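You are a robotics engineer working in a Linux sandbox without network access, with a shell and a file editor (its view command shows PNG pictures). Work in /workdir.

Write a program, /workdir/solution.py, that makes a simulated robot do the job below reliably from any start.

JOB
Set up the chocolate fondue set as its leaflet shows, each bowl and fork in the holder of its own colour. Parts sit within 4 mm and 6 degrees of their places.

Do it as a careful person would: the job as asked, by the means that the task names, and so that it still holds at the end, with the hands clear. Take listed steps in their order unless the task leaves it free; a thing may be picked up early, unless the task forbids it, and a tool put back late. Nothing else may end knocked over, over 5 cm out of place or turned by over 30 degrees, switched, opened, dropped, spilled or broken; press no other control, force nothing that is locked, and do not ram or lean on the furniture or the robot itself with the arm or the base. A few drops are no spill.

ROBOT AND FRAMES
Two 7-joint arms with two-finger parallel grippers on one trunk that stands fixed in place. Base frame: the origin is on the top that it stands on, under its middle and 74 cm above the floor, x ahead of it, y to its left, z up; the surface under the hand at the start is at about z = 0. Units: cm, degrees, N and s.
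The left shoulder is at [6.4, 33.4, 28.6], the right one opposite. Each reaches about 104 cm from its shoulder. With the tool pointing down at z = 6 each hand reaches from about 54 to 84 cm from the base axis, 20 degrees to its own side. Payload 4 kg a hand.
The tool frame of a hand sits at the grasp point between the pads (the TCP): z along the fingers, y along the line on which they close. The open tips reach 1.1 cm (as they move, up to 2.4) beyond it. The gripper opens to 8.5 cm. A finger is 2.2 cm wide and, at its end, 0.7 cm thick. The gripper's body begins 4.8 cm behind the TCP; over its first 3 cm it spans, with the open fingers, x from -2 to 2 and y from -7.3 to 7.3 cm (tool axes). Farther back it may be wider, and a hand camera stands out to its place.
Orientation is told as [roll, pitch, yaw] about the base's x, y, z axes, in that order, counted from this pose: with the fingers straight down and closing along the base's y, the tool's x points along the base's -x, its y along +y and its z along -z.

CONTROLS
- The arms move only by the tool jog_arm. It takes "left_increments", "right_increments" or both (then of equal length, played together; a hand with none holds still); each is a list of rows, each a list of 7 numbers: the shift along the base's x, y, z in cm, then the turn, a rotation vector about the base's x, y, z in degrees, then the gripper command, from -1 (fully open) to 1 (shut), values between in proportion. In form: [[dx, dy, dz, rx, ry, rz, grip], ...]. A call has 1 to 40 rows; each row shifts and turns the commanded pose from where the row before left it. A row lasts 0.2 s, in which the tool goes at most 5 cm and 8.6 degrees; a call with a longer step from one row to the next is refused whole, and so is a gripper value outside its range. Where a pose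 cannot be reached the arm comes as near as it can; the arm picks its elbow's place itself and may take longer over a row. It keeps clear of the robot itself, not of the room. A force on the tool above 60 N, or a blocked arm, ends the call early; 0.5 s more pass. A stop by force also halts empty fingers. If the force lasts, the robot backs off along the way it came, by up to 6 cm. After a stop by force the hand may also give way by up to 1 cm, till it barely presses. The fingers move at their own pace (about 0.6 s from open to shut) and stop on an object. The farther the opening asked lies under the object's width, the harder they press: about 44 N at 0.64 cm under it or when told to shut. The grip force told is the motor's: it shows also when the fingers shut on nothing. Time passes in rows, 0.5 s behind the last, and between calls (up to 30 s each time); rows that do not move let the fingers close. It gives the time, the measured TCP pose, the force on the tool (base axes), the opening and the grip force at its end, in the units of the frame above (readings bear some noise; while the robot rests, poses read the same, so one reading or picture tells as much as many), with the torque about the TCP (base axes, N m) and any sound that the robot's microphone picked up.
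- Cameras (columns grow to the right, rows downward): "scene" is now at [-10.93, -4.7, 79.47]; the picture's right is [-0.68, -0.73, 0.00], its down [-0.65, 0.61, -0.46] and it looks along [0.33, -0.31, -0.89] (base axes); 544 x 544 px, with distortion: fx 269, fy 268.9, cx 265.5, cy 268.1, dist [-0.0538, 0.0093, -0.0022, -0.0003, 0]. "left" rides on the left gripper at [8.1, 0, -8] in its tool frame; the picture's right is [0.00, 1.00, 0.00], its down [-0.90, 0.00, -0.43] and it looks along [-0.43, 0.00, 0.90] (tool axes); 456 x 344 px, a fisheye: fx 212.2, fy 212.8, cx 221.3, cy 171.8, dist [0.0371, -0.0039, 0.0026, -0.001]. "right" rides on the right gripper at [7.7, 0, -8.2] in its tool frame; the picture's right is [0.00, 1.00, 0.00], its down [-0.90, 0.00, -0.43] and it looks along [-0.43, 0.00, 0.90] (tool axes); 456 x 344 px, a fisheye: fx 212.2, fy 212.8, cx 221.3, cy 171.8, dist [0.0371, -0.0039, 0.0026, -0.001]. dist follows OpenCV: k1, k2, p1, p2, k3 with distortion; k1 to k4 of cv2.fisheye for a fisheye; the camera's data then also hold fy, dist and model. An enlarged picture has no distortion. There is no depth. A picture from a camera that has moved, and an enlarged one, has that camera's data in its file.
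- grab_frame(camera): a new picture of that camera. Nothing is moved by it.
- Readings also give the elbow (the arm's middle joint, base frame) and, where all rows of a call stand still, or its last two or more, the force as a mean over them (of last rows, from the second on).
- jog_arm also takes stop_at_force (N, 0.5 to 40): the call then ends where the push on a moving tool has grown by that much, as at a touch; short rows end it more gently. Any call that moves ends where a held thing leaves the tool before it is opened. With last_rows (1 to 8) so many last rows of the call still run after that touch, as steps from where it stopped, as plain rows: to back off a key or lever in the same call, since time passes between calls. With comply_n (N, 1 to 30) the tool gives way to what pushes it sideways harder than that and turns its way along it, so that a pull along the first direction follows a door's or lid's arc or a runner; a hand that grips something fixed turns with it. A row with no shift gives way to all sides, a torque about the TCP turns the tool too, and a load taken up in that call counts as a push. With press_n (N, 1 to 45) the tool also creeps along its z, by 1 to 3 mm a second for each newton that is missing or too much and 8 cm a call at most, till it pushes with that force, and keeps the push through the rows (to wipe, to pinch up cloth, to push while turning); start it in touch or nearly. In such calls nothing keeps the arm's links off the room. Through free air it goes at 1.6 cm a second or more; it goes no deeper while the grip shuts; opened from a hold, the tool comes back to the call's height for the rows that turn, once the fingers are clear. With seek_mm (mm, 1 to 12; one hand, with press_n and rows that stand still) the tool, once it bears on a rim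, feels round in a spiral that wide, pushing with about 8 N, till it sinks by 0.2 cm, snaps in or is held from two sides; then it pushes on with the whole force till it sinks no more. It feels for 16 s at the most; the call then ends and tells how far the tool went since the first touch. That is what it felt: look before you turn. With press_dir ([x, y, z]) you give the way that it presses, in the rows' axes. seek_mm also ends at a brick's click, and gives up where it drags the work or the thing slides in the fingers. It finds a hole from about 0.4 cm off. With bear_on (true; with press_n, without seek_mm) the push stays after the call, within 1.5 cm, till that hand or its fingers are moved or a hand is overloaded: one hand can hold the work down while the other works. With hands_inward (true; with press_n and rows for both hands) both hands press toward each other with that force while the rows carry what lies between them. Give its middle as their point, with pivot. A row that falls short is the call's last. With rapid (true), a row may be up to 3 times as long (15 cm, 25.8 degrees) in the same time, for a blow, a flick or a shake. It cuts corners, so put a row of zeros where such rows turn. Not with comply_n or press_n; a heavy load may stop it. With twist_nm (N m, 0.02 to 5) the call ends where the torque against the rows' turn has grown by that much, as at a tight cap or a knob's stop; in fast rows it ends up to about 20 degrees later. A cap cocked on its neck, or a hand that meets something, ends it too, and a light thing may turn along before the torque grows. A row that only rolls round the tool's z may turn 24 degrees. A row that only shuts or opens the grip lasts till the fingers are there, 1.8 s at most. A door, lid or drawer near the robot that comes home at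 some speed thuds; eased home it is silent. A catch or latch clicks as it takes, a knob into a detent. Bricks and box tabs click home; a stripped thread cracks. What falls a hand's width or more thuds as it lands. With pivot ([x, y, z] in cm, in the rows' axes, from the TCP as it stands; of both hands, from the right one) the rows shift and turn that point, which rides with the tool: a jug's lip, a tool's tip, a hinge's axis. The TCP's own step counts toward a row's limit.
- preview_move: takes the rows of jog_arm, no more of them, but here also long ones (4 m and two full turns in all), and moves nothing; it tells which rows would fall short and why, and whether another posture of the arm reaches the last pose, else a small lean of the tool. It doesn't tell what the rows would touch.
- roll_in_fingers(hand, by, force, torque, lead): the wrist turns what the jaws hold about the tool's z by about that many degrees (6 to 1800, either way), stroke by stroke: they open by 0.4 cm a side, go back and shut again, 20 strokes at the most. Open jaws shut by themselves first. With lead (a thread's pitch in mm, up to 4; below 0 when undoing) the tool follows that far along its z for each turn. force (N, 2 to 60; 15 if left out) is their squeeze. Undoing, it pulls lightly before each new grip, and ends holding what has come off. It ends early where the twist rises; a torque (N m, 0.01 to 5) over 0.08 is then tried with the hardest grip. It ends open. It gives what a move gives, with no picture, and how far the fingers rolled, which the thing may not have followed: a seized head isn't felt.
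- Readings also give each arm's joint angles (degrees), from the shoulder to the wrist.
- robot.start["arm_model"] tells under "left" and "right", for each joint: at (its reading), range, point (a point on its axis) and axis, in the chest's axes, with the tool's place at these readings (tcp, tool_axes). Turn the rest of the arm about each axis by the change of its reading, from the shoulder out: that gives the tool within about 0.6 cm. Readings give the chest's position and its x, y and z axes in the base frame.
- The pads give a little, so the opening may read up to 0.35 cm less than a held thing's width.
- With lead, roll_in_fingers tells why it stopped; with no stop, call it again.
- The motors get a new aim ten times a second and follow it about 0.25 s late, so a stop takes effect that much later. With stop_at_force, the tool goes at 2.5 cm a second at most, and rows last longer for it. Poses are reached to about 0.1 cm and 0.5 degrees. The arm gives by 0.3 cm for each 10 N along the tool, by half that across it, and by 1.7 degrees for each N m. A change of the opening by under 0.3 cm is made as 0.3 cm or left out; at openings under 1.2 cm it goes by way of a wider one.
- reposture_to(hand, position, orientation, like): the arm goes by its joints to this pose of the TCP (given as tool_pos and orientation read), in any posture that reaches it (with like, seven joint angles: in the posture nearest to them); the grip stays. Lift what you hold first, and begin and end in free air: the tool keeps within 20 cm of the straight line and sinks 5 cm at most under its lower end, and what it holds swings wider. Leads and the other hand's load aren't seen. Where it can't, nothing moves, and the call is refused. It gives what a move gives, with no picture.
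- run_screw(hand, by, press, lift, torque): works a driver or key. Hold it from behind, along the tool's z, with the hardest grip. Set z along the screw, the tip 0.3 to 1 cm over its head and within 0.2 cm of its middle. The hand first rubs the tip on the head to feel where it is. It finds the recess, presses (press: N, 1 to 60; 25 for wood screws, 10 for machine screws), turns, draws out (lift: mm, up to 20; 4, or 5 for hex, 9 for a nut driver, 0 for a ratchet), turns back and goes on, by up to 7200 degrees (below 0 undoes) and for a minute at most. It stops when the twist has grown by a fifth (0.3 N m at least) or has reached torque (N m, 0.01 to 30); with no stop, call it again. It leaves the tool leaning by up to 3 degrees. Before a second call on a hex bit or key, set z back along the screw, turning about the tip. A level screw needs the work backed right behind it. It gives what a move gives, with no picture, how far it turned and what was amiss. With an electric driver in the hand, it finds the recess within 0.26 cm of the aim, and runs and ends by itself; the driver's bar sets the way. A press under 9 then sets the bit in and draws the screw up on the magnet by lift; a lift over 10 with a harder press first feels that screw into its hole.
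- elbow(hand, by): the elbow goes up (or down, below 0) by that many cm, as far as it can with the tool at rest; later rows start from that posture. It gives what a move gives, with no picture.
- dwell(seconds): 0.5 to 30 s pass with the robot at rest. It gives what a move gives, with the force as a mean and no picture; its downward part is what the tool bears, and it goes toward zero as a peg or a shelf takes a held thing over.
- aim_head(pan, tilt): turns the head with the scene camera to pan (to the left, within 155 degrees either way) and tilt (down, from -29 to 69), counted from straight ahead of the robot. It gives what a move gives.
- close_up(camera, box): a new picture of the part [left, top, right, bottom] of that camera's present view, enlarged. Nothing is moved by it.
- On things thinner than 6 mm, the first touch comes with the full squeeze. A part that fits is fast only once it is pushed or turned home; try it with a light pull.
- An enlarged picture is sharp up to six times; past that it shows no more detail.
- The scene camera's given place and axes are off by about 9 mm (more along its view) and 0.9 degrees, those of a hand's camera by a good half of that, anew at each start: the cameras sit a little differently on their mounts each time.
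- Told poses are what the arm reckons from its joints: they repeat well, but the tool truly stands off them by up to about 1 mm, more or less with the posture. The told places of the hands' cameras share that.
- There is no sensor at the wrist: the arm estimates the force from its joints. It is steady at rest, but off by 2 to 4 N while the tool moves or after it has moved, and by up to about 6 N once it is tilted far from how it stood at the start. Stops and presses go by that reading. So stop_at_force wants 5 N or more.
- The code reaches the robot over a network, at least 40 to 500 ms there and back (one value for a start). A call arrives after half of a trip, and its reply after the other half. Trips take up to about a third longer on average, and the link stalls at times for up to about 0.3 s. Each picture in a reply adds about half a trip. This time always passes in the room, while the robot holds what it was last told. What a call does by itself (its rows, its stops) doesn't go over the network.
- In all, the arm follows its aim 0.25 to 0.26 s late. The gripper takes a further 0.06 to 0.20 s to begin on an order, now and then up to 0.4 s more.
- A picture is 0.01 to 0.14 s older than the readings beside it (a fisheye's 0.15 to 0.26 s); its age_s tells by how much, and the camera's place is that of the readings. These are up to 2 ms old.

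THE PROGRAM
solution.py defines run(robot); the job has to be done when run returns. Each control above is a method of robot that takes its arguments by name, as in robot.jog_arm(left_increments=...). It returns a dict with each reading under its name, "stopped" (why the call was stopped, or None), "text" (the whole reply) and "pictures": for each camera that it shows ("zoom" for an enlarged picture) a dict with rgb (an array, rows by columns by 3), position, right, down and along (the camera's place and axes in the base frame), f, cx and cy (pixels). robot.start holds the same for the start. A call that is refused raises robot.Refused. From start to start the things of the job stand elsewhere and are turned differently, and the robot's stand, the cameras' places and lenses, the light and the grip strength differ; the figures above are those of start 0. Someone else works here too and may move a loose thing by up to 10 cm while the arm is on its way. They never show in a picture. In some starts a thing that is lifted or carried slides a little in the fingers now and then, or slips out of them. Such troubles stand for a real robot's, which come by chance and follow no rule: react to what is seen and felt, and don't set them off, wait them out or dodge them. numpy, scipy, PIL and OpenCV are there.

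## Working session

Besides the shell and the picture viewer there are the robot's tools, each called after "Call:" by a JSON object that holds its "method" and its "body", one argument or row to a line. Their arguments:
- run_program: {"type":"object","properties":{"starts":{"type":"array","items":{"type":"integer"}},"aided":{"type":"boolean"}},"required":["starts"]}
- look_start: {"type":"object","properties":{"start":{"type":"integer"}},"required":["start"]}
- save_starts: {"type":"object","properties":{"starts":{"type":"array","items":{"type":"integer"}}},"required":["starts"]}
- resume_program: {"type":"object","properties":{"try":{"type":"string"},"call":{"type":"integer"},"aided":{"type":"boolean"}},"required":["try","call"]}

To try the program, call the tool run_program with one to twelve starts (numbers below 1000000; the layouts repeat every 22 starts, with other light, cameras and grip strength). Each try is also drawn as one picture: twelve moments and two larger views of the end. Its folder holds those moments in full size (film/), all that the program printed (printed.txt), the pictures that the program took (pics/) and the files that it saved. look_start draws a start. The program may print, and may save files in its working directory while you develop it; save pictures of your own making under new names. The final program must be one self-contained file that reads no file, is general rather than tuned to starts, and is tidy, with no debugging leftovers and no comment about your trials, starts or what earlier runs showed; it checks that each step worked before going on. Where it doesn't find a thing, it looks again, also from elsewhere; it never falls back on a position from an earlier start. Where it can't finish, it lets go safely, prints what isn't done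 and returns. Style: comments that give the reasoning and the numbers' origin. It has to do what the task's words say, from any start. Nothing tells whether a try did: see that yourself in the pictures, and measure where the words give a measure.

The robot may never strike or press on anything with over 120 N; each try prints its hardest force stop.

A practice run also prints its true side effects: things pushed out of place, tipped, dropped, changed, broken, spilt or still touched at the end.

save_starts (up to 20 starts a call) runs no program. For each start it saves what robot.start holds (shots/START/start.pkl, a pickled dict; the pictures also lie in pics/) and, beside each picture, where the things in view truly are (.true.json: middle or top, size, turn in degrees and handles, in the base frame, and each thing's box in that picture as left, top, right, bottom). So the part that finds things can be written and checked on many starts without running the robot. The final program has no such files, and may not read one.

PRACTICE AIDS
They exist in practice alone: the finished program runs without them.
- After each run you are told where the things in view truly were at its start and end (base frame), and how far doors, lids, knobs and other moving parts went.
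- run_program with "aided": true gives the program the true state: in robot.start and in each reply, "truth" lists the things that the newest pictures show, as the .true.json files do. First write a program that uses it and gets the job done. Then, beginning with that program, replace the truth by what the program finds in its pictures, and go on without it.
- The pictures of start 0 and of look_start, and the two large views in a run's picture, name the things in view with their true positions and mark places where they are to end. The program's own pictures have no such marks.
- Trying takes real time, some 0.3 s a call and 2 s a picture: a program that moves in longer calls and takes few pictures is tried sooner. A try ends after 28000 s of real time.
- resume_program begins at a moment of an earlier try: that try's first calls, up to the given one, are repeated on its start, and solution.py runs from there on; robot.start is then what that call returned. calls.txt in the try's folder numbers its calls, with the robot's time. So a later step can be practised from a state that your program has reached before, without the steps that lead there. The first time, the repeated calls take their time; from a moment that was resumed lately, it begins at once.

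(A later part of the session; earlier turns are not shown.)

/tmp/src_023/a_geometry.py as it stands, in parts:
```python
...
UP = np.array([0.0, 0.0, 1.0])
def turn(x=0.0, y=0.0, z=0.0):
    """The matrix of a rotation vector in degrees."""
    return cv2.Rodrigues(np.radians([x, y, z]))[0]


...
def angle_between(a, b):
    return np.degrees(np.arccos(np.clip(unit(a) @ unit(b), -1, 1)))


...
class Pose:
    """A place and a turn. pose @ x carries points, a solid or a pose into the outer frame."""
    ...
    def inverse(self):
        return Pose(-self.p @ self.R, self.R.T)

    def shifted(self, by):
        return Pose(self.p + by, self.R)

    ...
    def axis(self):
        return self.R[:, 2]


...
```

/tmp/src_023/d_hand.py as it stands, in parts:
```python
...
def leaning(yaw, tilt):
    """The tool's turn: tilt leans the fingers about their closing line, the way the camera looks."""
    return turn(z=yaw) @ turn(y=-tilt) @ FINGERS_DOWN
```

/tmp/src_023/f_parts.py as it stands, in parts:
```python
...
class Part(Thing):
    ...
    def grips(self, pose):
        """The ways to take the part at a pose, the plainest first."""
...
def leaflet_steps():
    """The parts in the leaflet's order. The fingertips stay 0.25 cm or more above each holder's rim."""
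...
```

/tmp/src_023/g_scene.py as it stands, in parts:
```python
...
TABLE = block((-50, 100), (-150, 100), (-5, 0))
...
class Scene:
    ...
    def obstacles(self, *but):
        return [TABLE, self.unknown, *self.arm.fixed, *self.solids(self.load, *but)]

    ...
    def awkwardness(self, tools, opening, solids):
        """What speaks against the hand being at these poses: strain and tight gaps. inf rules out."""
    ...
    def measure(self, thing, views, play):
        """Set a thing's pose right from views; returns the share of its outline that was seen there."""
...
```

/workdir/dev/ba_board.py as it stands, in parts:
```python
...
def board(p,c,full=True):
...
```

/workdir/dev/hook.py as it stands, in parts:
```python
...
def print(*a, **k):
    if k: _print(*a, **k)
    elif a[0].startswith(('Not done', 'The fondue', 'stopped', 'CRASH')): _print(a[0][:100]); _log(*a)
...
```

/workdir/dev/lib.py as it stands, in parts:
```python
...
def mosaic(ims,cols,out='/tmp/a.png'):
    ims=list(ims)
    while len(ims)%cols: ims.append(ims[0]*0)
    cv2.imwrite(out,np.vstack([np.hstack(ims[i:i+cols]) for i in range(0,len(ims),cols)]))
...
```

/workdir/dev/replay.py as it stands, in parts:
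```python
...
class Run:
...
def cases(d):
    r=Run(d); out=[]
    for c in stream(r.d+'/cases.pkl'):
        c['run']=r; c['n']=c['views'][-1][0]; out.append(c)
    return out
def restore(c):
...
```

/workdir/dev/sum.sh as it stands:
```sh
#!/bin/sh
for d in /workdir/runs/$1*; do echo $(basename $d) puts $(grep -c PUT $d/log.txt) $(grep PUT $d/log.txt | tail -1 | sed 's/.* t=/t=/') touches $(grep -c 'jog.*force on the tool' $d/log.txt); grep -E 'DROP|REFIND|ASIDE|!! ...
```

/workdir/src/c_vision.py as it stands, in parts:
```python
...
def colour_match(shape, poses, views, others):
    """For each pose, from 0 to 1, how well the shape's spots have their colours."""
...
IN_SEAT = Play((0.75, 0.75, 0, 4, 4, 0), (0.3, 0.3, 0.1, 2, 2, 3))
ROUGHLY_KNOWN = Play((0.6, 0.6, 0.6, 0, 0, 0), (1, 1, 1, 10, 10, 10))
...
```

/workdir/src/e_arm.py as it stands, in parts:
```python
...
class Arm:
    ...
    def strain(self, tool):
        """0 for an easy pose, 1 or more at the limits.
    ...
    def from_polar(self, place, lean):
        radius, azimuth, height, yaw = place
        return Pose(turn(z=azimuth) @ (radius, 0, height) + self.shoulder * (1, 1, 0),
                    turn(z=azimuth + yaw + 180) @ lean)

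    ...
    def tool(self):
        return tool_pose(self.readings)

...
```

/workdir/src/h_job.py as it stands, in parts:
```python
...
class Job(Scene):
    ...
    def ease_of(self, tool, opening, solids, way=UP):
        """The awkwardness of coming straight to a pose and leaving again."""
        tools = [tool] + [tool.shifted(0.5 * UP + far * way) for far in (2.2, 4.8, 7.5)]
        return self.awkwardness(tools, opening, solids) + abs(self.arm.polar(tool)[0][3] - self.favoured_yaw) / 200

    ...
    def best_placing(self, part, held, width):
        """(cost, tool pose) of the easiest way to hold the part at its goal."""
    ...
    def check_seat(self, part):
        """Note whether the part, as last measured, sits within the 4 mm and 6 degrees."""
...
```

```bash
cd /workdir; cat > /tmp/lg.py <<'E'
import sys;sys.path.insert(0,'/workdir/dev')
from replay import *
d,n=sys.argv[1],int(sys.argv[2])
c=[c for c in cases(d) if c['kind']=='measure' and c['n']==n][-1]; j,t,V=restore(c); j.measure(t,V,ROUGHLY_KNOWN)
print(t.name,t.pose.p,t.pose.axis)
solids=j.obstacles(t)
import collections
for pose in (t.pose,t.pose@Pose(2*t.shape.solids[0].pose.p,turn(x=180))):
    rows=collections.defaultdict(list); pl={}
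    for g in t.grips(pose):
        h=g.tool.inverse(); slant=round(angle_between(h.axis,-UP))*int(np.sign(-h.axis[0]) or 1)
        if g.kind[-1]: continue
        e=j.ease_of(pose@g.tool,g.opening,solids)
        key=(slant,g.kind[1],g.kind[2])
        if key not in pl:
            j.most_slant=95; pl[key]=j.best_placing(t,h,g.width)[0]
        rows[slant].append((e,pl[key],j.arm.strain(pose@g.tool),g.kind))
    for s in sorted(rows): print(s,'pick %.1f place %.1f strain %.2f'%tuple(min(r[i] for r in rows[s]) for i in range(3)))
    print()
E
python3 /tmp/lg.py 024_start15 177
```

```text
leg 2 [ 31.06 -10.51   0.64] [ 0.99 -0.14  0.  ]
-144 pick inf place inf strain 1.32
-135 pick inf place inf strain 1.47
-126 pick inf place inf strain 1.69
-117 pick inf place inf strain 1.58
-108 pick 3.5 place inf strain 0.61
-99 pick 2.1 place inf strain 0.54
-90 pick 0.7 place inf strain 0.00
-81 pick 1.5 place inf strain 0.00
-72 pick 2.2 place inf strain 0.00
-63 pick inf place inf strain 0.00
-54 pick inf place inf strain 0.00
-45 pick inf place inf strain 0.00
-36 pick inf place inf strain 0.00
36 pick inf place 0.0 strain 1.51
45 pick inf place 0.0 strain 1.51
54 pick inf place 0.0 strain 1.48
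63 pick inf place 0.2 strain 1.42
72 pick inf place 0.3 strain 1.30
81 pick inf place 0.4 strain 1.07
90 pick 2.6 place inf strain 0.56
99 pick 2.5 place inf strain 0.54
108 pick 2.4 place inf strain 0.46
117 pick 2.7 place inf strain 0.00
126 pick inf place inf strain 0.34
135 pick inf place inf strain 0.58
144 pick inf place inf strain 0.42

-144 pick inf place inf strain 1.51
-135 pick inf place inf strain 1.51
-126 pick inf place inf strain 1.48
-117 pick inf place inf strain 1.42
-108 pick inf place inf strain 1.30
-99 pick inf place inf strain 1.07
-90 pick 2.6 place inf strain 0.56
-81 pick 2.5 place inf strain 0.54
-72 pick 2.4 place inf strain 0.46
-63 pick 2.7 place inf strain 0.00
-54 pick inf place inf strain 0.34
-45 pick inf place inf strain 0.58
-36 pick inf place inf strain 0.42
36 pick inf place 0.0 strain 1.32
45 pick inf place 0.0 strain 1.47
54 pick inf place 0.0 strain 1.69
63 pick inf place 0.2 strain 1.58
72 pick 3.5 place 0.3 strain 0.61
81 pick 2.1 place 0.4 strain 0.54
90 pick 0.7 place inf strain 0.00
99 pick 1.5 place inf strain 0.00
108 pick 2.2 place inf strain 0.00
117 pick inf place inf strain 0.00
126 pick inf place inf strain 0.00
135 pick inf place inf strain 0.00
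144 pick inf place inf strain 0.00
```

```bash
cd /workdir; cat > /tmp/lg2.py <<'E'
import sys;sys.path.insert(0,'/workdir/dev')
from replay import *
c=[c for c in cases('024_start15') if c['kind']=='measure' and c['n']==177][-1]; j,t,V=restore(c)
solids=[TABLE,*j.arm.fixed]
for tilt in (-18,-27,-36,-45):
    print('tilt',tilt)
    for r in (24,28,32,36,40,44,48,52):
        row=[]
        for yaw in range(-150,151,15):
            tool=j.arm.from_polar((r,-30,2.2,yaw),leaning(0,tilt))
            e=j.awkwardness([tool.shifted(z*UP) for z in (0.5,4,8)],2.3,solids); row.append('  .' if e==np.inf else '%3.0f'%e)
        print(r,''.join(row))
E
python3 /tmp/lg2.py; sed -n '/== leg 2 #350/,/GAVE UP/p' runs/024_start13/log.txt | grep -v route | cut -c1-170 | head -40
```

```text
tilt -18
24   .  .  .  .  .  .  .  .  .  .  .  .  .  .  .  .  .  .  .  .  .
28   .  .  .  .  .  .  .  .  .  .  .  .  .  .  .  .  .  .  .  .  .
32   .  .  .  .  .  .  .  .  .  .  .  .  .  .  .  .  .  .  .  .  .
36   .  .  .  .  .  .  .  .  .  .  .  .  .  .  .  .  .  .  .  .  .
40   .  .  .  .  .  .  .  .  .  .  .  .  .  .  .  .  .  .  .  .  .
44   .  .  .  .  .  .  .  .  .  .  .  .  .  .  .  .  .  .  .  .  .
48   .  .  .  .  .  .  .  .  .  .  .  .  .  .  .  .  .  .  .  .  .
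52   .  .  .  .  .  .  .  .  .  .  .  .  .  .  .  .  .  .  .  .  .
tilt -27
24   .  .  .  .  .  .  .  .  .  .  .  .  .  .  .  .  .  .  .  .  .
28   .  .  .  .  .  .  .  .  .  .  .  .  .  .  .  .  .  .  .  .  .
32   .  .  .  .  .  .  .  .  .  .  .  .  .  .  .  .  .  .  .  .  .
36   .  .  .  .  .  .  .  .  .  .  .  .  .  .  .  .  .  .  .  .  .
40   .  .  .  .  .  .  .  .  .  .  .  .  .  .  .  .  .  .  .  .  .
44   .  .  .  .  .  .  .  .  .  .  .  .  .  .  .  .  .  .  .  .  .
48   .  .  .  .  .  .  .  .  .  .  .  .  .  .  .  .  .  .  .  .  .
52   .  .  .  .  .  .  .  .  .  .  .  .  .  .  .  .  .  .  .  .  .
tilt -36
24   .  .  .  .  .  .  .  .  .  .  .  .  .  .  .  .  .  .  .  .  .
28   .  .  .  .  .  .  .  .  .  .  .  .  .  .  .  .  .  .  .  .  .
32   .  .  .  .  .  .  .  .  .  .  .  .  .  .  .  .  .  .  .  .  .
36   .  .  .  .  .  .  .  .  .  .  .  .  .  .  .  .  .  .  .  .  .
40   .  .  .  .  .  .  .  .  .  .  .  .  .  .  .  .  .  .  .  .  .
44   .  .  .  .  .  .  .  .  .  .  .  .  .  .  .  .  .  .  .  .  .
48   .  .  .  .  .  .  .  .  .  .  .  .  .  .  .  .  .  .  .  .  .
52   .  .  .  .  .  .  .  .  .  .  .  .  .  .  .  .  .  .  .  .  .
tilt -45
24   .  .  .  .  .  .  .  .  .  .  .  .  .  .  .  .  .  .  .  .  .
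28   .  .  .  .  .  .  .  .  .  .  .  .  .  .  .  .  .  .  .  .  .
32   .  .  .  .  .  .  .  .  .  .  .  .  .  .  .  .  .  .  .  .  .
36   .  .  .  .  .  .  .  .  .  .  .  .  .  .  .  .  .  .  .  .  .
40   .  .  .  .  .  .  .  .  .  .  .  .  .  .  .  .  .  .  .  .  .
44   .  .  .  .  .  .  .  .  .  .  .  .  .  .  .  .  .  .  .  .  .
48   .  .  .  .  .  .  .  .  .  .  .  .  .  .  .  .  .  .  .  .  .
52   .  .  .  3  2  3  .  .  .  .  .  .  .  .  .  3  2  3  .  .  .
== leg 2 #350 [24.98 -9.71  0.23] tilt 83.5 cost 11.6 polar [ 31.24  38.86   3.15 102.32] lean 29 slant 57 w 1.2 way [0. 0. 1.] cpu 0.7
== leg 2 #350 [ 30.78 -14.38   1.08] tilt 96.5 cost 52.4 polar [ 30.25  44.42   2.85 -83.24] lean 9 slant 87 w 1.2 way [0. 0. 1.] cpu 1.4
    #351 jog 10 rows t=837 [ 30.32 -13.36  10.09] F [0.1, 0.5, 0.9] w 2.31 q [-12  48 -52 110  16  58  92] 
  measure leg 2 0.86 [25.06 -9.85  0.17] tilt 83.4 vs truth [-0.04  0.12 -0.  ] tilt 90 foot -0.3 yaw -12
    #355 jog 1 rows t=843 [ 30.41 -13.46  10.08] F [0.8, 2.2, -0.8] w 2.31 q [ 10  36 -17 111 -11  57 121] 
    #356 jog 15 rows t=847 [ 30.4  -13.55   2.84] F [0.7, 2.3, 2.7] w 2.31 q [ 11  46 -14 112 -11  46 124] stopped in row 15 (right hand): the force on the tool changed b
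    #357 jog 1 rows t=848 [ 30.4  -13.55   2.92] F [0.6, 2.2, 1.5] w 2.31 q [ 11  45 -14 112 -11  46 124] 
  measure leg 2 0.80 [24.93 -9.88  0.09] tilt 83.4 vs truth [-0.15  0.11 -0.08] tilt 90 foot -0.3 yaw -11
  measure leg 2 0.56 [25.   -9.9   0.24] tilt 83.5 vs truth [-0.07  0.1   0.06] tilt 90 foot -0.3 yaw -12
    #360 jog 1 rows t=852 [ 30.4  -13.55   2.91] F [0.8, 2.2, 1.8] w 1.2 q [ 11  45 -14 112 -11  46 124] 
    #361 jog 8 rows t=855 [ 30.35 -13.56  10.52] F [0.5, 2.1, -2.2] w 1.2 q [ 10  36 -16 111 -11  58 121] 
    #362 jog 36 rows t=863 [ 34.35 -31.25  14.47] F [1.2, 1.7, -1.0] w 1.2 q [ 17  21  22 118 -12  57  26] 
    #363 jog 40 rows t=872 [ 19.46 -42.69  13.62] F [-1.0, 0.4, 1.2] w 1.2 q [-60  47  49 135 -40  84  23] 
  load 0.82 held [ 4.86 -0.02  4.42] [ 0.76  4.83 -0.36] slid [ 0.32 -0.17 -0.94] vs truth [-0.71 -0.69  0.02] tilt 6 foot 7.1 yaw -51 cpu 0.1
  measure board 0.83 [ 25.42 -40.82  -0.13] tilt 0.2 vs truth [-0.17 -0.03 -0.13] tilt 0 foot 0.0 yaw 1
    #368 jog 4 rows t=879 [ 19.17 -42.28  13.14] F [-2.9, 0.8, 1.8] w 1.2 q [-88  44  20 137 -38  70  11] 
  load 0.75 held [ 4.67 -0.12  4.96] [ 1.14 -0.9  -0.85] slid [ 0.13 -0.26 -0.4 ] vs truth [-0.6  -0.47 -0.11] tilt 1 foot 6.8 yaw -52 cpu 0.1
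  measure board 0.81 [ 25.39 -40.77  -0.15] tilt 0.2 vs truth [-0.2   0.02 -0.15] tilt 0 foot 0.0 yaw 1
    #372 jog 4 rows t=884 [ 19.37 -42.27  13.4 ] F [-3.3, 1.6, 1.2] w 1.2 q [-79  38  19 135 -35  69   4] 
  load 0.76 held [ 4.55 -0.1   5.26] [ 1.04 -4.83 -0.85] slid [ 0.01 -0.25 -0.11] vs truth [-0.49 -0.55 -0.14] tilt 7 foot 6.8 yaw -52 cpu 0.1
  measure board 0.85 [ 25.45 -40.81  -0.12] tilt 0.2 vs truth [-0.14 -0.02 -0.12] tilt 0 foot 0.0 yaw 1
    #376 jog 1 rows t=889 [ 19.53 -42.21  13.59] F [-3.2, 1.5, 0.9] w 1.2 q [-77  35  19 136 -35  67   2] 
  load 0.86 held [ 4.57 -0.08  5.22] [ 0.86 -4.67 -0.61] slid [ 0.03 -0.22 -0.14] vs truth [-0.49 -0.55 -0.05] tilt 10 foot 6.8 yaw -52 cpu 0.1
  measure board 0.85 [ 25.44 -40.81  -0.12] tilt 0.2 vs truth [-0.15 -0.03 -0.12] tilt 0 foot 0.0 yaw 0
  hover errors [0.07 5.31 0.31 0.  ]
    #380 jog 3 rows t=894 [ 19.52 -42.14  11.09] F [-1.7, 1.5, 1.6] w 1.2 q [-78  40  18 137 -38  63   6] 
    #381 jog 13 rows t=897 [ 19.57 -42.12   9.1 ] F [-2.6, 1.7, 1.9] w 1.2 q [-79  44  17 137 -40  60   9] stopped in row 12 (right hand): the force on the tool changed b
    #382 jog 5 rows t=899 [ 19.54 -42.16   9.07] F [-2.6, -0.1, 0.5] w 1.15 q [-79  44  17 137 -40  60  10] stopped in row 3 (right hand): the force on the tool changed b
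    #383 jog 5 rows t=901 [ 19.5  -42.19  13.69] F [-2.0, 1.2, -0.6] w 1.15 q [-77  34  20 136 -35  67   2] 
    #384 jog 1 rows t=902 [ 19.52 -42.21  13.66] F [-1.9, 0.6, 0.0] w 1.15 q [-76  34  20 136 -35  67   2] 
  load 0.79 held [ 4.56 -0.08  5.24] [ 0.77 -4.94 -0.45] slid [ 0.02 -0.22 -0.12] vs truth [-0.5  -0.58 -0.09] tilt 11 foot 6.9 yaw -54 cpu 0.1
  measure board 0.84 [ 25.45 -40.83  -0.12] tilt 0.2 vs truth [-0.14 -0.04 -0.12] tilt 0 foot 0.0 yaw 0
  hover errors [0.08 5.37 0.29 0.  ]
    #388 jog 3 rows t=907 [ 19.54 -42.25  11.13] F [-1.7, 0.9, 2.6] w 1.15 q [-77  39  19 137 -38  63   6] 
    #389 jog 13 rows t=910 [ 19.52 -42.25   9.15] F [-0.6, 0.6, 2.4] w 1.15 q [-78  43  18 137 -40  60   9] stopped in row 11 (right hand): the force on the tool changed 
    #390 jog 5 rows t=912 [ 19.53 -42.23   9.12] F [-1.2, 1.2, 0.6] w 1.15 q [-78  43  18 137 -40  60   9] stopped in row 3 (right hand): the force on the tool changed by
    #391 jog 5 rows t=914 [ 19.5  -42.25  13.59] F [-1.9, 1.3, 0.4] w 1.15 q [-76  34  20 136 -35  67   2] 
    #392 jog 1 rows t=915 [ 19.51 -42.23  13.54] F [-1.4, 1.1, 0.4] w 1.15 q [-76  35  20 136 -35  67   3] 
  load 0.78 held [ 4.51 -0.05  5.3 ] [ 0.59 -5.6  -0.21] slid [-0.03 -0.19 -0.06] vs truth [-0.57 -0.54 -0.1 ] tilt 10 foot 6.8 yaw -56 cpu 0.1
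  measure board 0.85 [ 25.43 -40.79  -0.12] tilt 0.2 vs truth [-0.17 -0.   -0.12] tilt 0 foot 0.0 yaw 0
```

```bash
cd /workdir; sed -i 's/(r,-30,2.2,yaw)/(r,-30,2.7,yaw)/' /tmp/lg2.py; python3 /tmp/lg2.py; grep -h -E '^== .* fork.*tilt (8|9)[0-9]' runs/01[79]*/log.txt runs/02[0-3]*/log.txt | cut -c1-170 | head -40
```

```text
tilt -18
24   .  .  .  .  .  .  .  .  .  .  .  .  .  .  .  .  .  .  .  .  .
28   .  .  .  .  .  .  .  .  .  .  .  .  .  .  .  .  .  .  .  .  .
32   .  .  .  .  3  3  .  .  .  .  .  .  .  .  .  3  3  .  .  .  .
36   .  .  .  3  2  1  1  2  .  .  .  .  .  2  1  1  2  3  .  .  .
40   .  .  .  2  1  1  0  1  2  .  .  .  2  1  0  1  1  2  .  .  .
44   .  .  3  1  1  0  0  0  2  .  .  .  2  0  0  0  1  1  3  .  .
48   .  .  2  1  0  0  0  0  1  .  .  .  1  0  0  0  0  1  2  .  .
52   .  .  2  1  0  0  0  0  0  2  3  2  0  0  0  0  0  1  2  .  .
tilt -27
24   .  .  .  .  .  .  .  .  .  .  .  .  .  .  .  .  .  .  .  .  .
28   .  .  .  .  .  .  .  .  .  .  .  .  .  .  .  .  .  .  .  .  .
32   .  .  .  .  .  .  .  .  .  .  .  .  .  .  .  .  .  .  .  .  .
36   .  .  .  .  .  .  .  .  .  .  .  .  .  .  .  .  .  .  .  .  .
40   .  .  .  .  3  3  .  .  .  .  .  .  .  .  .  3  3  .  .  .  .
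44   .  .  .  3  2  2  2  3  .  .  .  .  .  3  2  2  2  3  .  .  .
48   .  .  .  2  1  1  1  1  2  .  .  .  2  1  1  1  1  2  .  .  .
52   .  .  3  1  1  0  0  0  1  .  .  .  1  0  0  0  1  1  3  .  .
tilt -36
24   .  .  .  .  .  .  .  .  .  .  .  .  .  .  .  .  .  .  .  .  .
28   .  .  .  .  .  .  .  .  .  .  .  .  .  .  .  .  .  .  .  .  .
32   .  .  .  .  .  .  .  .  .  .  .  .  .  .  .  .  .  .  .  .  .
36   .  .  .  .  .  .  .  .  .  .  .  .  .  .  .  .  .  .  .  .  .
40   .  .  .  .  .  .  .  .  .  .  .  .  .  .  .  .  .  .  .  .  .
44   .  .  .  .  .  .  .  .  .  .  .  .  .  .  .  .  .  .  .  .  .
48   .  .  .  3  2  2  3  .  .  .  .  .  .  .  3  2  2  3  .  .  .
52   .  .  3  2  2  1  2  3  .  .  .  .  .  3  2  1  2  2  3  .  .
tilt -45
24   .  .  .  .  .  .  .  .  .  .  .  .  .  .  .  .  .  .  .  .  .
28   .  .  .  .  .  .  .  .  .  .  .  .  .  .  .  .  .  .  .  .  .
32   .  .  .  .  .  .  .  .  .  .  .  .  .  .  .  .  .  .  .  .  .
36   .  .  .  .  .  .  .  .  .  .  .  .  .  .  .  .  .  .  .  .  .
40   .  .  .  .  .  .  .  .  .  .  .  .  .  .  .  .  .  .  .  .  .
44   .  .  .  .  .  .  .  .  .  .  .  .  .  .  .  .  .  .  .  .  .
48   .  .  .  .  .  .  .  .  .  .  .  .  .  .  .  .  .  .  .  .  .
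52   .  .  .  3  2  3  .  .  .  .  .  .  .  .  .  3  2  3  .  .  .
== green fork #375 no grip [ 14.11 -22.29   0.92] tilt 91.4 cpu 0.1
== green fork #393 no grip [ 14.1  -22.3    0.87] tilt 91.3 cpu 0.1
== green fork #445 no grip [ 14.1  -22.3    0.94] tilt 91.6 cpu 0.1
== green fork #497 no grip [ 14.1  -22.31   0.91] tilt 91.7 cpu 0.1
== green fork #515 no grip [ 14.11 -22.31   0.97] tilt 91.8 cpu 0.1
== green fork #533 no grip [ 14.1  -22.31   0.94] tilt 91.7 cpu 0.1
== green fork #551 no grip [ 14.1  -22.3    0.96] tilt 91.6 cpu 0.1
== red fork #336 [ 27.77 -18.29   0.37] tilt 83.0 cost 17.1 polar [ 30.81   7.81   4.06 121.9 ] lean 0 slant 83 w 1.2 cpu 0.2
== blue fork #317 [ 19.4  -22.86   2.7 ] tilt 97.7 cost 46.0 polar [25.44 40.03  3.26  5.52] lean 45 slant 53 w 0.4 way [0. 0. 1.] cpu 0.7
== blue fork #350 [ 39.41 -71.75   0.67] tilt 90.3 cost 7.5 polar [ 47.81 -66.1    2.81  85.63] lean 36 slant 54 w 1.2 way [0. 0. 1.] cpu 0.5
== red fork #422 [17.28 -2.06  0.5 ] tilt 89.7 cost 45.0 polar [ 33.6   43.69   2.67 -74.44] lean 45 slant 45 w 1.2 way [0. 0. 1.] cpu 0.9
== red fork #457 [ 39.17 -71.63   0.67] tilt 90.4 cost 7.4 polar [ 47.71 -66.31   2.81  86.29] lean 36 slant 54 w 1.2 way [0. 0. 1.] cpu 0.5
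== yellow fork #510 [ 38.93 -40.71   4.18] tilt 84.4 cost 50.5 polar [ 29.32  -5.91   6.95 -40.77] lean 22 slant 67 w 0.4 way [0. 0. 1.] cpu 1.0
== yellow fork #542 [ 39.45 -71.93   0.59] tilt 90.4 cost 7.4 polar [ 48.1  -66.14   2.72  86.1 ] lean 36 slant 54 w 1.2 way [0. 0. 1.] cpu 0.5
== green fork #595 no grip [ 19.3  -34.12   2.84] tilt 92.8 cpu 0.6
== green fork #613 no grip [ 19.3  -34.01   2.21] tilt 90.1 cpu 0.6
== green fork #631 no grip [ 19.28 -34.03   2.56] tilt 91.5 cpu 0.6
== green fork #649 no grip [ 19.28 -34.03   2.54] tilt 91.4 cpu 0.6
== green fork #667 no grip [ 19.31 -34.     2.32] tilt 90.5 cpu 0.6
== green fork #685 no grip [ 19.29 -34.04   2.58] tilt 91.6 cpu 0.6
== blue fork #336 [ 44.39 -13.78   0.32] tilt 89.2 cost 51.9 polar [32.45 26.25  2.52  1.41] lean 0 slant 89 w 1.2 way [0. 0. 1.] cpu 0.6
== blue fork #370 [ 39.93 -80.55   0.71] tilt 90.9 cost 6.9 polar [ 51.27 -68.2    2.7   68.39] lean 36 slant 55 w 1.2 way [0. 0. 1.] cpu 0.5
== red fork #469 [ 32.03 -15.94   0.48] tilt 89.8 cost 45.5 polar [ 30.5   11.86   2.63 -82.36] lean 45 slant 45 w 1.2 way [0. 0. 1.] cpu 0.9
== red fork #502 [ 24.67 -83.37   0.68] tilt 90.7 cost 7.5 polar [  55.73  -54.17    2.74 -105.46] lean 36 slant 55 w 1.2 way [0. 0. 1.] cpu 0.6
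== yellow fork #565 [ 23.66 -23.66   1.51] tilt 94.3 cost 45.6 polar [ 31.99  15.05   2.71 -19.53] lean 45 slant 49 w 1.2 way [0. 0. 1.] cpu 0.6
== yellow fork #599 [ 39.62 -78.31   0.78] tilt 91.2 cost 6.6 polar [ 53.78 -68.7    2.72  87.5 ] lean 36 slant 55 w 1.2 way [0. 0. 1.] cpu 0.5
== green fork #652 [ 26.34 -27.87   1.84] tilt 88.8 cost 60.4 polar [ 21.66   4.36   3.91 -81.  ] lean 12 slant 89 w 0.4 way [ 0.49 -0.3   0.82] cpu 0.8
== green fork #703 no grip [ 28.71 -30.54   2.71] tilt 93.0 cpu 0.8
== green fork #723 no grip [ 27.66 -30.49   1.88] tilt 88.5 cpu 0.8
== green fork #741 no grip [ 28.68 -30.55   2.72] tilt 93.1 cpu 0.8
== green fork #766 no grip [ 27.68 -30.47   1.95] tilt 88.5 cpu 0.7
== green fork #18 no grip [ 19.3  -34.03   2.51] tilt 91.5 cpu 1.0
== green fork #18 [ 22.24 -34.63   2.51] tilt 91.5 cost 48.8 polar [31.31 -8.49  3.87 -3.05] lean 36 slant 56 w 1.2 way [0.48 0.32 0.82] cpu 1.1
== green fork #18 [ 25.17 -35.23   2.51] tilt 91.5 cost 46.2 polar [34.41 -8.76  3.75 -2.77] lean 45 slant 47 w 1.2 way [0.48 0.32 0.82] cpu 1.2
== green fork #18 [ 28.11 -35.83   2.51] tilt 91.5 cost 44.4 polar [37.41 -8.99  3.75 -2.55] lean 45 slant 47 w 1.2 way [0. 0. 1.] cpu 1.5
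== green fork #43 [ 20.21 -29.86   1.01] tilt 83.1 cost 52.1 polar [ 29.04  -9.54   4.78 -19.38] lean 54 slant 29 w 1.2 way [ 0.5  -0.28  0.82] cpu 1.1
== green fork #70 [ 20.12 -29.87   1.65] tilt 87.5 cost 54.6 polar [ 29.09  -9.41   4.26 -19.04] lean 54 slant 33 w 1.2 way [ 0.5  -0.27  0.82] cpu 1.1
== green fork #104 [ 40.45 -77.53   0.69] tilt 90.8 cost 8.5 polar [ 49.42 -64.33   2.75  64.46] lean 36 slant 55 w 1.2 way [0. 0. 1.] cpu 0.8
== green fork #18 no grip [ 19.27 -34.06   2.55] tilt 91.7 cpu 1.0
== green fork #18 [ 22.21 -34.65   2.55] tilt 91.7 cost 49.0 polar [31.29 -8.51  3.87 -2.98] lean 36 slant 56 w 1.2 way [0.48 0.32 0.82] cpu 1.1
```

```bash
cd /workdir; dev/sum.sh 024_start19 175 | uniq | tail -12; cat > /tmp/tl.py <<'E'
import sys;sys.path.insert(0,'/workdir/dev')
from replay import *
for d in sys.argv[1:]:
    out=[]
    for c in cases(d):
        if c['kind']!='find_fallen': continue
        j,t,V=restore(c); r=c['run']
        if len(V)>3: continue
        homes={p.name:p.slot for p in leaflet_steps()}
        for tag,pose in (('seat',j.board.pose@t.seat),('slot',homes[t.name] and j.rack.pose@homes[t.name])):
            if pose:
                t.pose=pose; s=j.measure(t,V,IN_SEAT); col=colour_match(t.shape,[t.pose],V,j.solids(t))[0]
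                if s>0.3: print(d,c['n'],t.name,tag,'%.2f col %.2f'%(s,col),np.round(t.pose.p-pose.p,2))
E
python3 /tmp/tl.py 024_start13 024_start15 024_start16 024_start19 023_start19 019_start7 019_start12
```

```text
   [leg 2 #264]  REFIND leg 2 False #311 None [([27.3, -30.2, 5.4], 0), ([16.4, -4.8, 4.6], 0), ([16.8, 0.1, 4.6], 0)] cpu 16.0
   [leg 2 #264]  !! Setback in look_for : the leg 2 was not found
   [leg 2 #264]  !! GONE leg 2
   [blue bowl #341]  DROP
   [blue bowl #341]  !! Setback in travel : FORCED the held thing left the tool
   [blue bowl #341]  REFIND blue bowl True #369 [ 21.56 -39.62 4.32] tilt 90.3 [([20.5, -38.4, 4.3], 90)] cpu 4.6
   [blue bowl #369]  !! Setback in hover : it cannot be set in as it is held
   [blue bowl #369]  ASIDE 90 12.4 [ 41.23 -52.86 2.68] tilt 90.0 cpu 2.9
   [blue bowl #369]  REFIND blue bowl True #402 [ 41.67 -53.36 2.7 ] tilt 88.8 [([40.5, -54.4, 2.7], 90)] cpu 5.7
   [green bowl #467]  DROP
   [green bowl #467]  !! Setback in travel : FORCED the held thing left the tool
   [green bowl #467]  REFIND green bowl True #495 [35.19 -9.32 -0.03] tilt 0.2 [([35.2, -9.3, 1.6], 0)] cpu 4.2
024_start13 48 burner cup seat 0.56 col 0.04 [-0.05 -0.2  -0.11]
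024_start13 96 tea light seat 0.78 col 0.92 [ 0.3   0.07 -0.09]
024_start13 293 leg 2 seat 0.36 col 0.42 [0. 0. 0.]
024_start13 326 leg 2 seat 0.33 col 0.00 [0. 0. 0.]
024_start13 548 blue bowl seat 0.40 col 0.12 [-0.03  0.89 -0.05]
024_start13 579 blue bowl seat 0.44 col 0.04 [-0.12  0.79 -0.11]
024_start13 610 blue bowl seat 0.44 col 0.05 [-0.11  0.83 -0.09]
024_start13 713 green bowl seat 0.74 col 0.94 [ 0.12  0.04 -0.13]
024_start15 48 burner cup seat 0.36 col 0.55 [0. 0. 0.]
024_start15 96 tea light seat 0.58 col 0.34 [ 0.37 -0.31 -0.17]
024_start15 513 green bowl seat 0.38 col 0.15 [0. 0. 0.]
024_start15 575 blue fork seat 0.47 col 1.00 [-0.16 -0.19 -0.04]
024_start16 56 burner cup seat 0.58 col 0.17 [-0.55 -0.42 -0.42]
024_start16 104 tea light seat 0.78 col 1.00 [-0.02  0.06  0.05]
024_start16 238 leg 2 slot 0.35 col 0.05 [0. 0. 0.]
024_start16 357 leg 2 slot 0.31 col 0.19 [0. 0. 0.]
024_start16 563 green bowl seat 0.52 col 0.42 [ 0.53  0.07 -0.21]
024_start19 47 burner cup seat 0.72 col 0.00 [ 0.39 -0.16 -0.06]
024_start19 95 tea light seat 0.63 col 0.88 [ 0.23 -0.05  0.02]
024_start19 164 leg 2 seat 0.31 col 0.31 [0. 0. 0.]
024_start19 164 leg 2 slot 0.98 col 1.00 [ 0.07  0.04 -0.03]
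024_start19 489 green bowl seat 0.50 col 0.45 [ 0.77  0.74 -0.23]
023_start19 63 tea light seat 0.68 col 0.99 [ 0.97 -0.76 -0.01]
023_start19 93 tea light seat 0.67 col 0.93 [ 0.73 -0.77 -0.08]
023_start19 123 tea light seat 0.68 col 0.99 [ 0.97 -0.73 -0.01]
019_start7 329 blue fork seat 0.41 col 0.00 [ 1.03  0.03 -0.08]
019_start7 411 blue fork seat 0.68 col 1.00 [ 1.05  0.33 -0.07]
019_start7 496 red fork seat 0.31 col 0.00 [0. 0. 0.]
019_start7 676 green fork slot 0.42 col 0.00 [ 0.34 -0.29  0.  ]
019_start7 696 green fork seat 0.34 col 0.00 [0. 0. 0.]
019_start7 715 green fork slot 0.32 col 0.60 [0. 0. 0.]
019_start7 735 green fork seat 0.34 col 0.00 [0. 0. 0.]
019_start7 753 green fork seat 0.34 col 0.00 [0. 0. 0.]
019_start12 344 blue fork seat 0.33 col 0.00 [0. 0. 0.]
019_start12 450 red fork seat 0.37 col 0.00 [0. 0. 0.]
019_start12 607 green fork slot 0.35 col 0.00 [0. 0. 0.]
019_start12 625 green fork slot 0.36 col 0.00 [0. 0. 0.]
019_start12 643 green fork slot 0.35 col 0.00 [0. 0. 0.]
019_start12 661 green fork slot 0.33 col 0.00 [0. 0. 0.]
019_start12 679 green fork slot 0.32 col 0.00 [0. 0. 0.]
```

```bash
cd /workdir; cat > /tmp/tl.py <<'E'
import sys;sys.path.insert(0,'/workdir/dev')
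from replay import *
for d in sys.argv[1:]:
    cs=[c for c in cases(d) if c['kind']=='measure']
    for name in ('burner cup','tea light'):
        c=[c for c in cs if c['name']==name and tuple(c['args'][0])==tuple(IN_SEAT)]
        if not c: continue
        j,t,V=restore(c[-1]); j.measure(t,V,IN_SEAT); t=j.parts[1]; pose=t.pose=j.board.pose@t.seat
        s=j.measure(t,V,IN_SEAT); col=colour_match(t.shape,[t.pose],V,j.solids(t))[0]
        print(d,name,'%.2f col %.2f'%(s,col),np.round(t.pose.p-pose.p,2),j.check_seat(t))
E
python3 /tmp/tl.py 023_start1{3,4,5,6,7,8} 023_start23 017_start{7,8,9}
```

```text
023_start13 burner cup 0.80 col 0.00 [ 0.56  0.04 -0.03] False
023_start13 tea light 0.91 col 0.94 [0.06 0.05 0.06] True
023_start14 burner cup 0.66 col 0.02 [ 0.67 -0.02  0.02] False
023_start14 tea light 0.96 col 1.00 [0.09 0.02 0.03] True
023_start15 burner cup 0.87 col 1.00 [ 0.4  -0.23  0.01] False
023_start15 tea light 0.94 col 1.00 [-0.07  0.04  0.03] True
023_start16 burner cup 0.58 col 0.33 [ 0.63 -0.79  0.03] False
023_start16 tea light 0.83 col 1.00 [0.02 0.01 0.05] True
023_start17 burner cup 0.62 col 0.23 [ 0.88 -0.72  0.11] False
023_start17 tea light 0.91 col 1.00 [-0.07  0.02  0.03] True
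023_start18 burner cup 0.77 col 0.20 [ 0.52  0.14 -0.03] False
023_start18 tea light 0.96 col 1.00 [-0.02 -0.04  0.04] True
023_start23 burner cup 0.55 col 0.50 [ 0.78 -0.77 -0.03] False
023_start23 tea light 0.91 col 1.00 [-0.01 -0.06  0.05] True
```

```bash
cd /workdir; cat > /tmp/st.py <<'E'
import sys;sys.path.insert(0,'/workdir/dev')
from replay import *
ims=[]
for d,ns in (('024_start19',(98,101,104)),('024_start13',(99,102,105)),('024_start15',(99,102)),):
    r=Run(d); c=[c for c in cases(d) if c['name']=='tea light' and c['kind']=='measure'][0]
    for n in ns:
        p=r.calls[n][2].get('pictures',{}).get('zoom')
        if p:
            ims.append(cv2.resize(p['rgb'][...,::-1],(340,340)))
            a=p['rgb']; h=a.shape[0]//2; m=np.median(a[h-30:h+30,h-30:h+30].reshape(-1,3),0)/255; print(d,n,m,m/c['white'])
mosaic(ims,4)
E
python3 /tmp/st.py
```

```text
024_start19 98 [1.   0.97 0.95] [1.53 1.56 1.54]
024_start19 101 [0.96 0.91 0.87] [1.46 1.45 1.41]
024_start19 104 [0.96 0.91 0.88] [1.47 1.46 1.43]
024_start13 99 [1.   1.   0.92] [1.44 1.5  1.45]
024_start13 102 [0.95 0.91 0.8 ] [1.36 1.36 1.27]
024_start13 105 [0.93 0.89 0.78] [1.34 1.34 1.23]
024_start15 99 [0.88 0.87 0.79] [1.57 1.55 1.43]
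024_start15 102 [0.82 0.79 0.71] [1.45 1.41 1.29]
```

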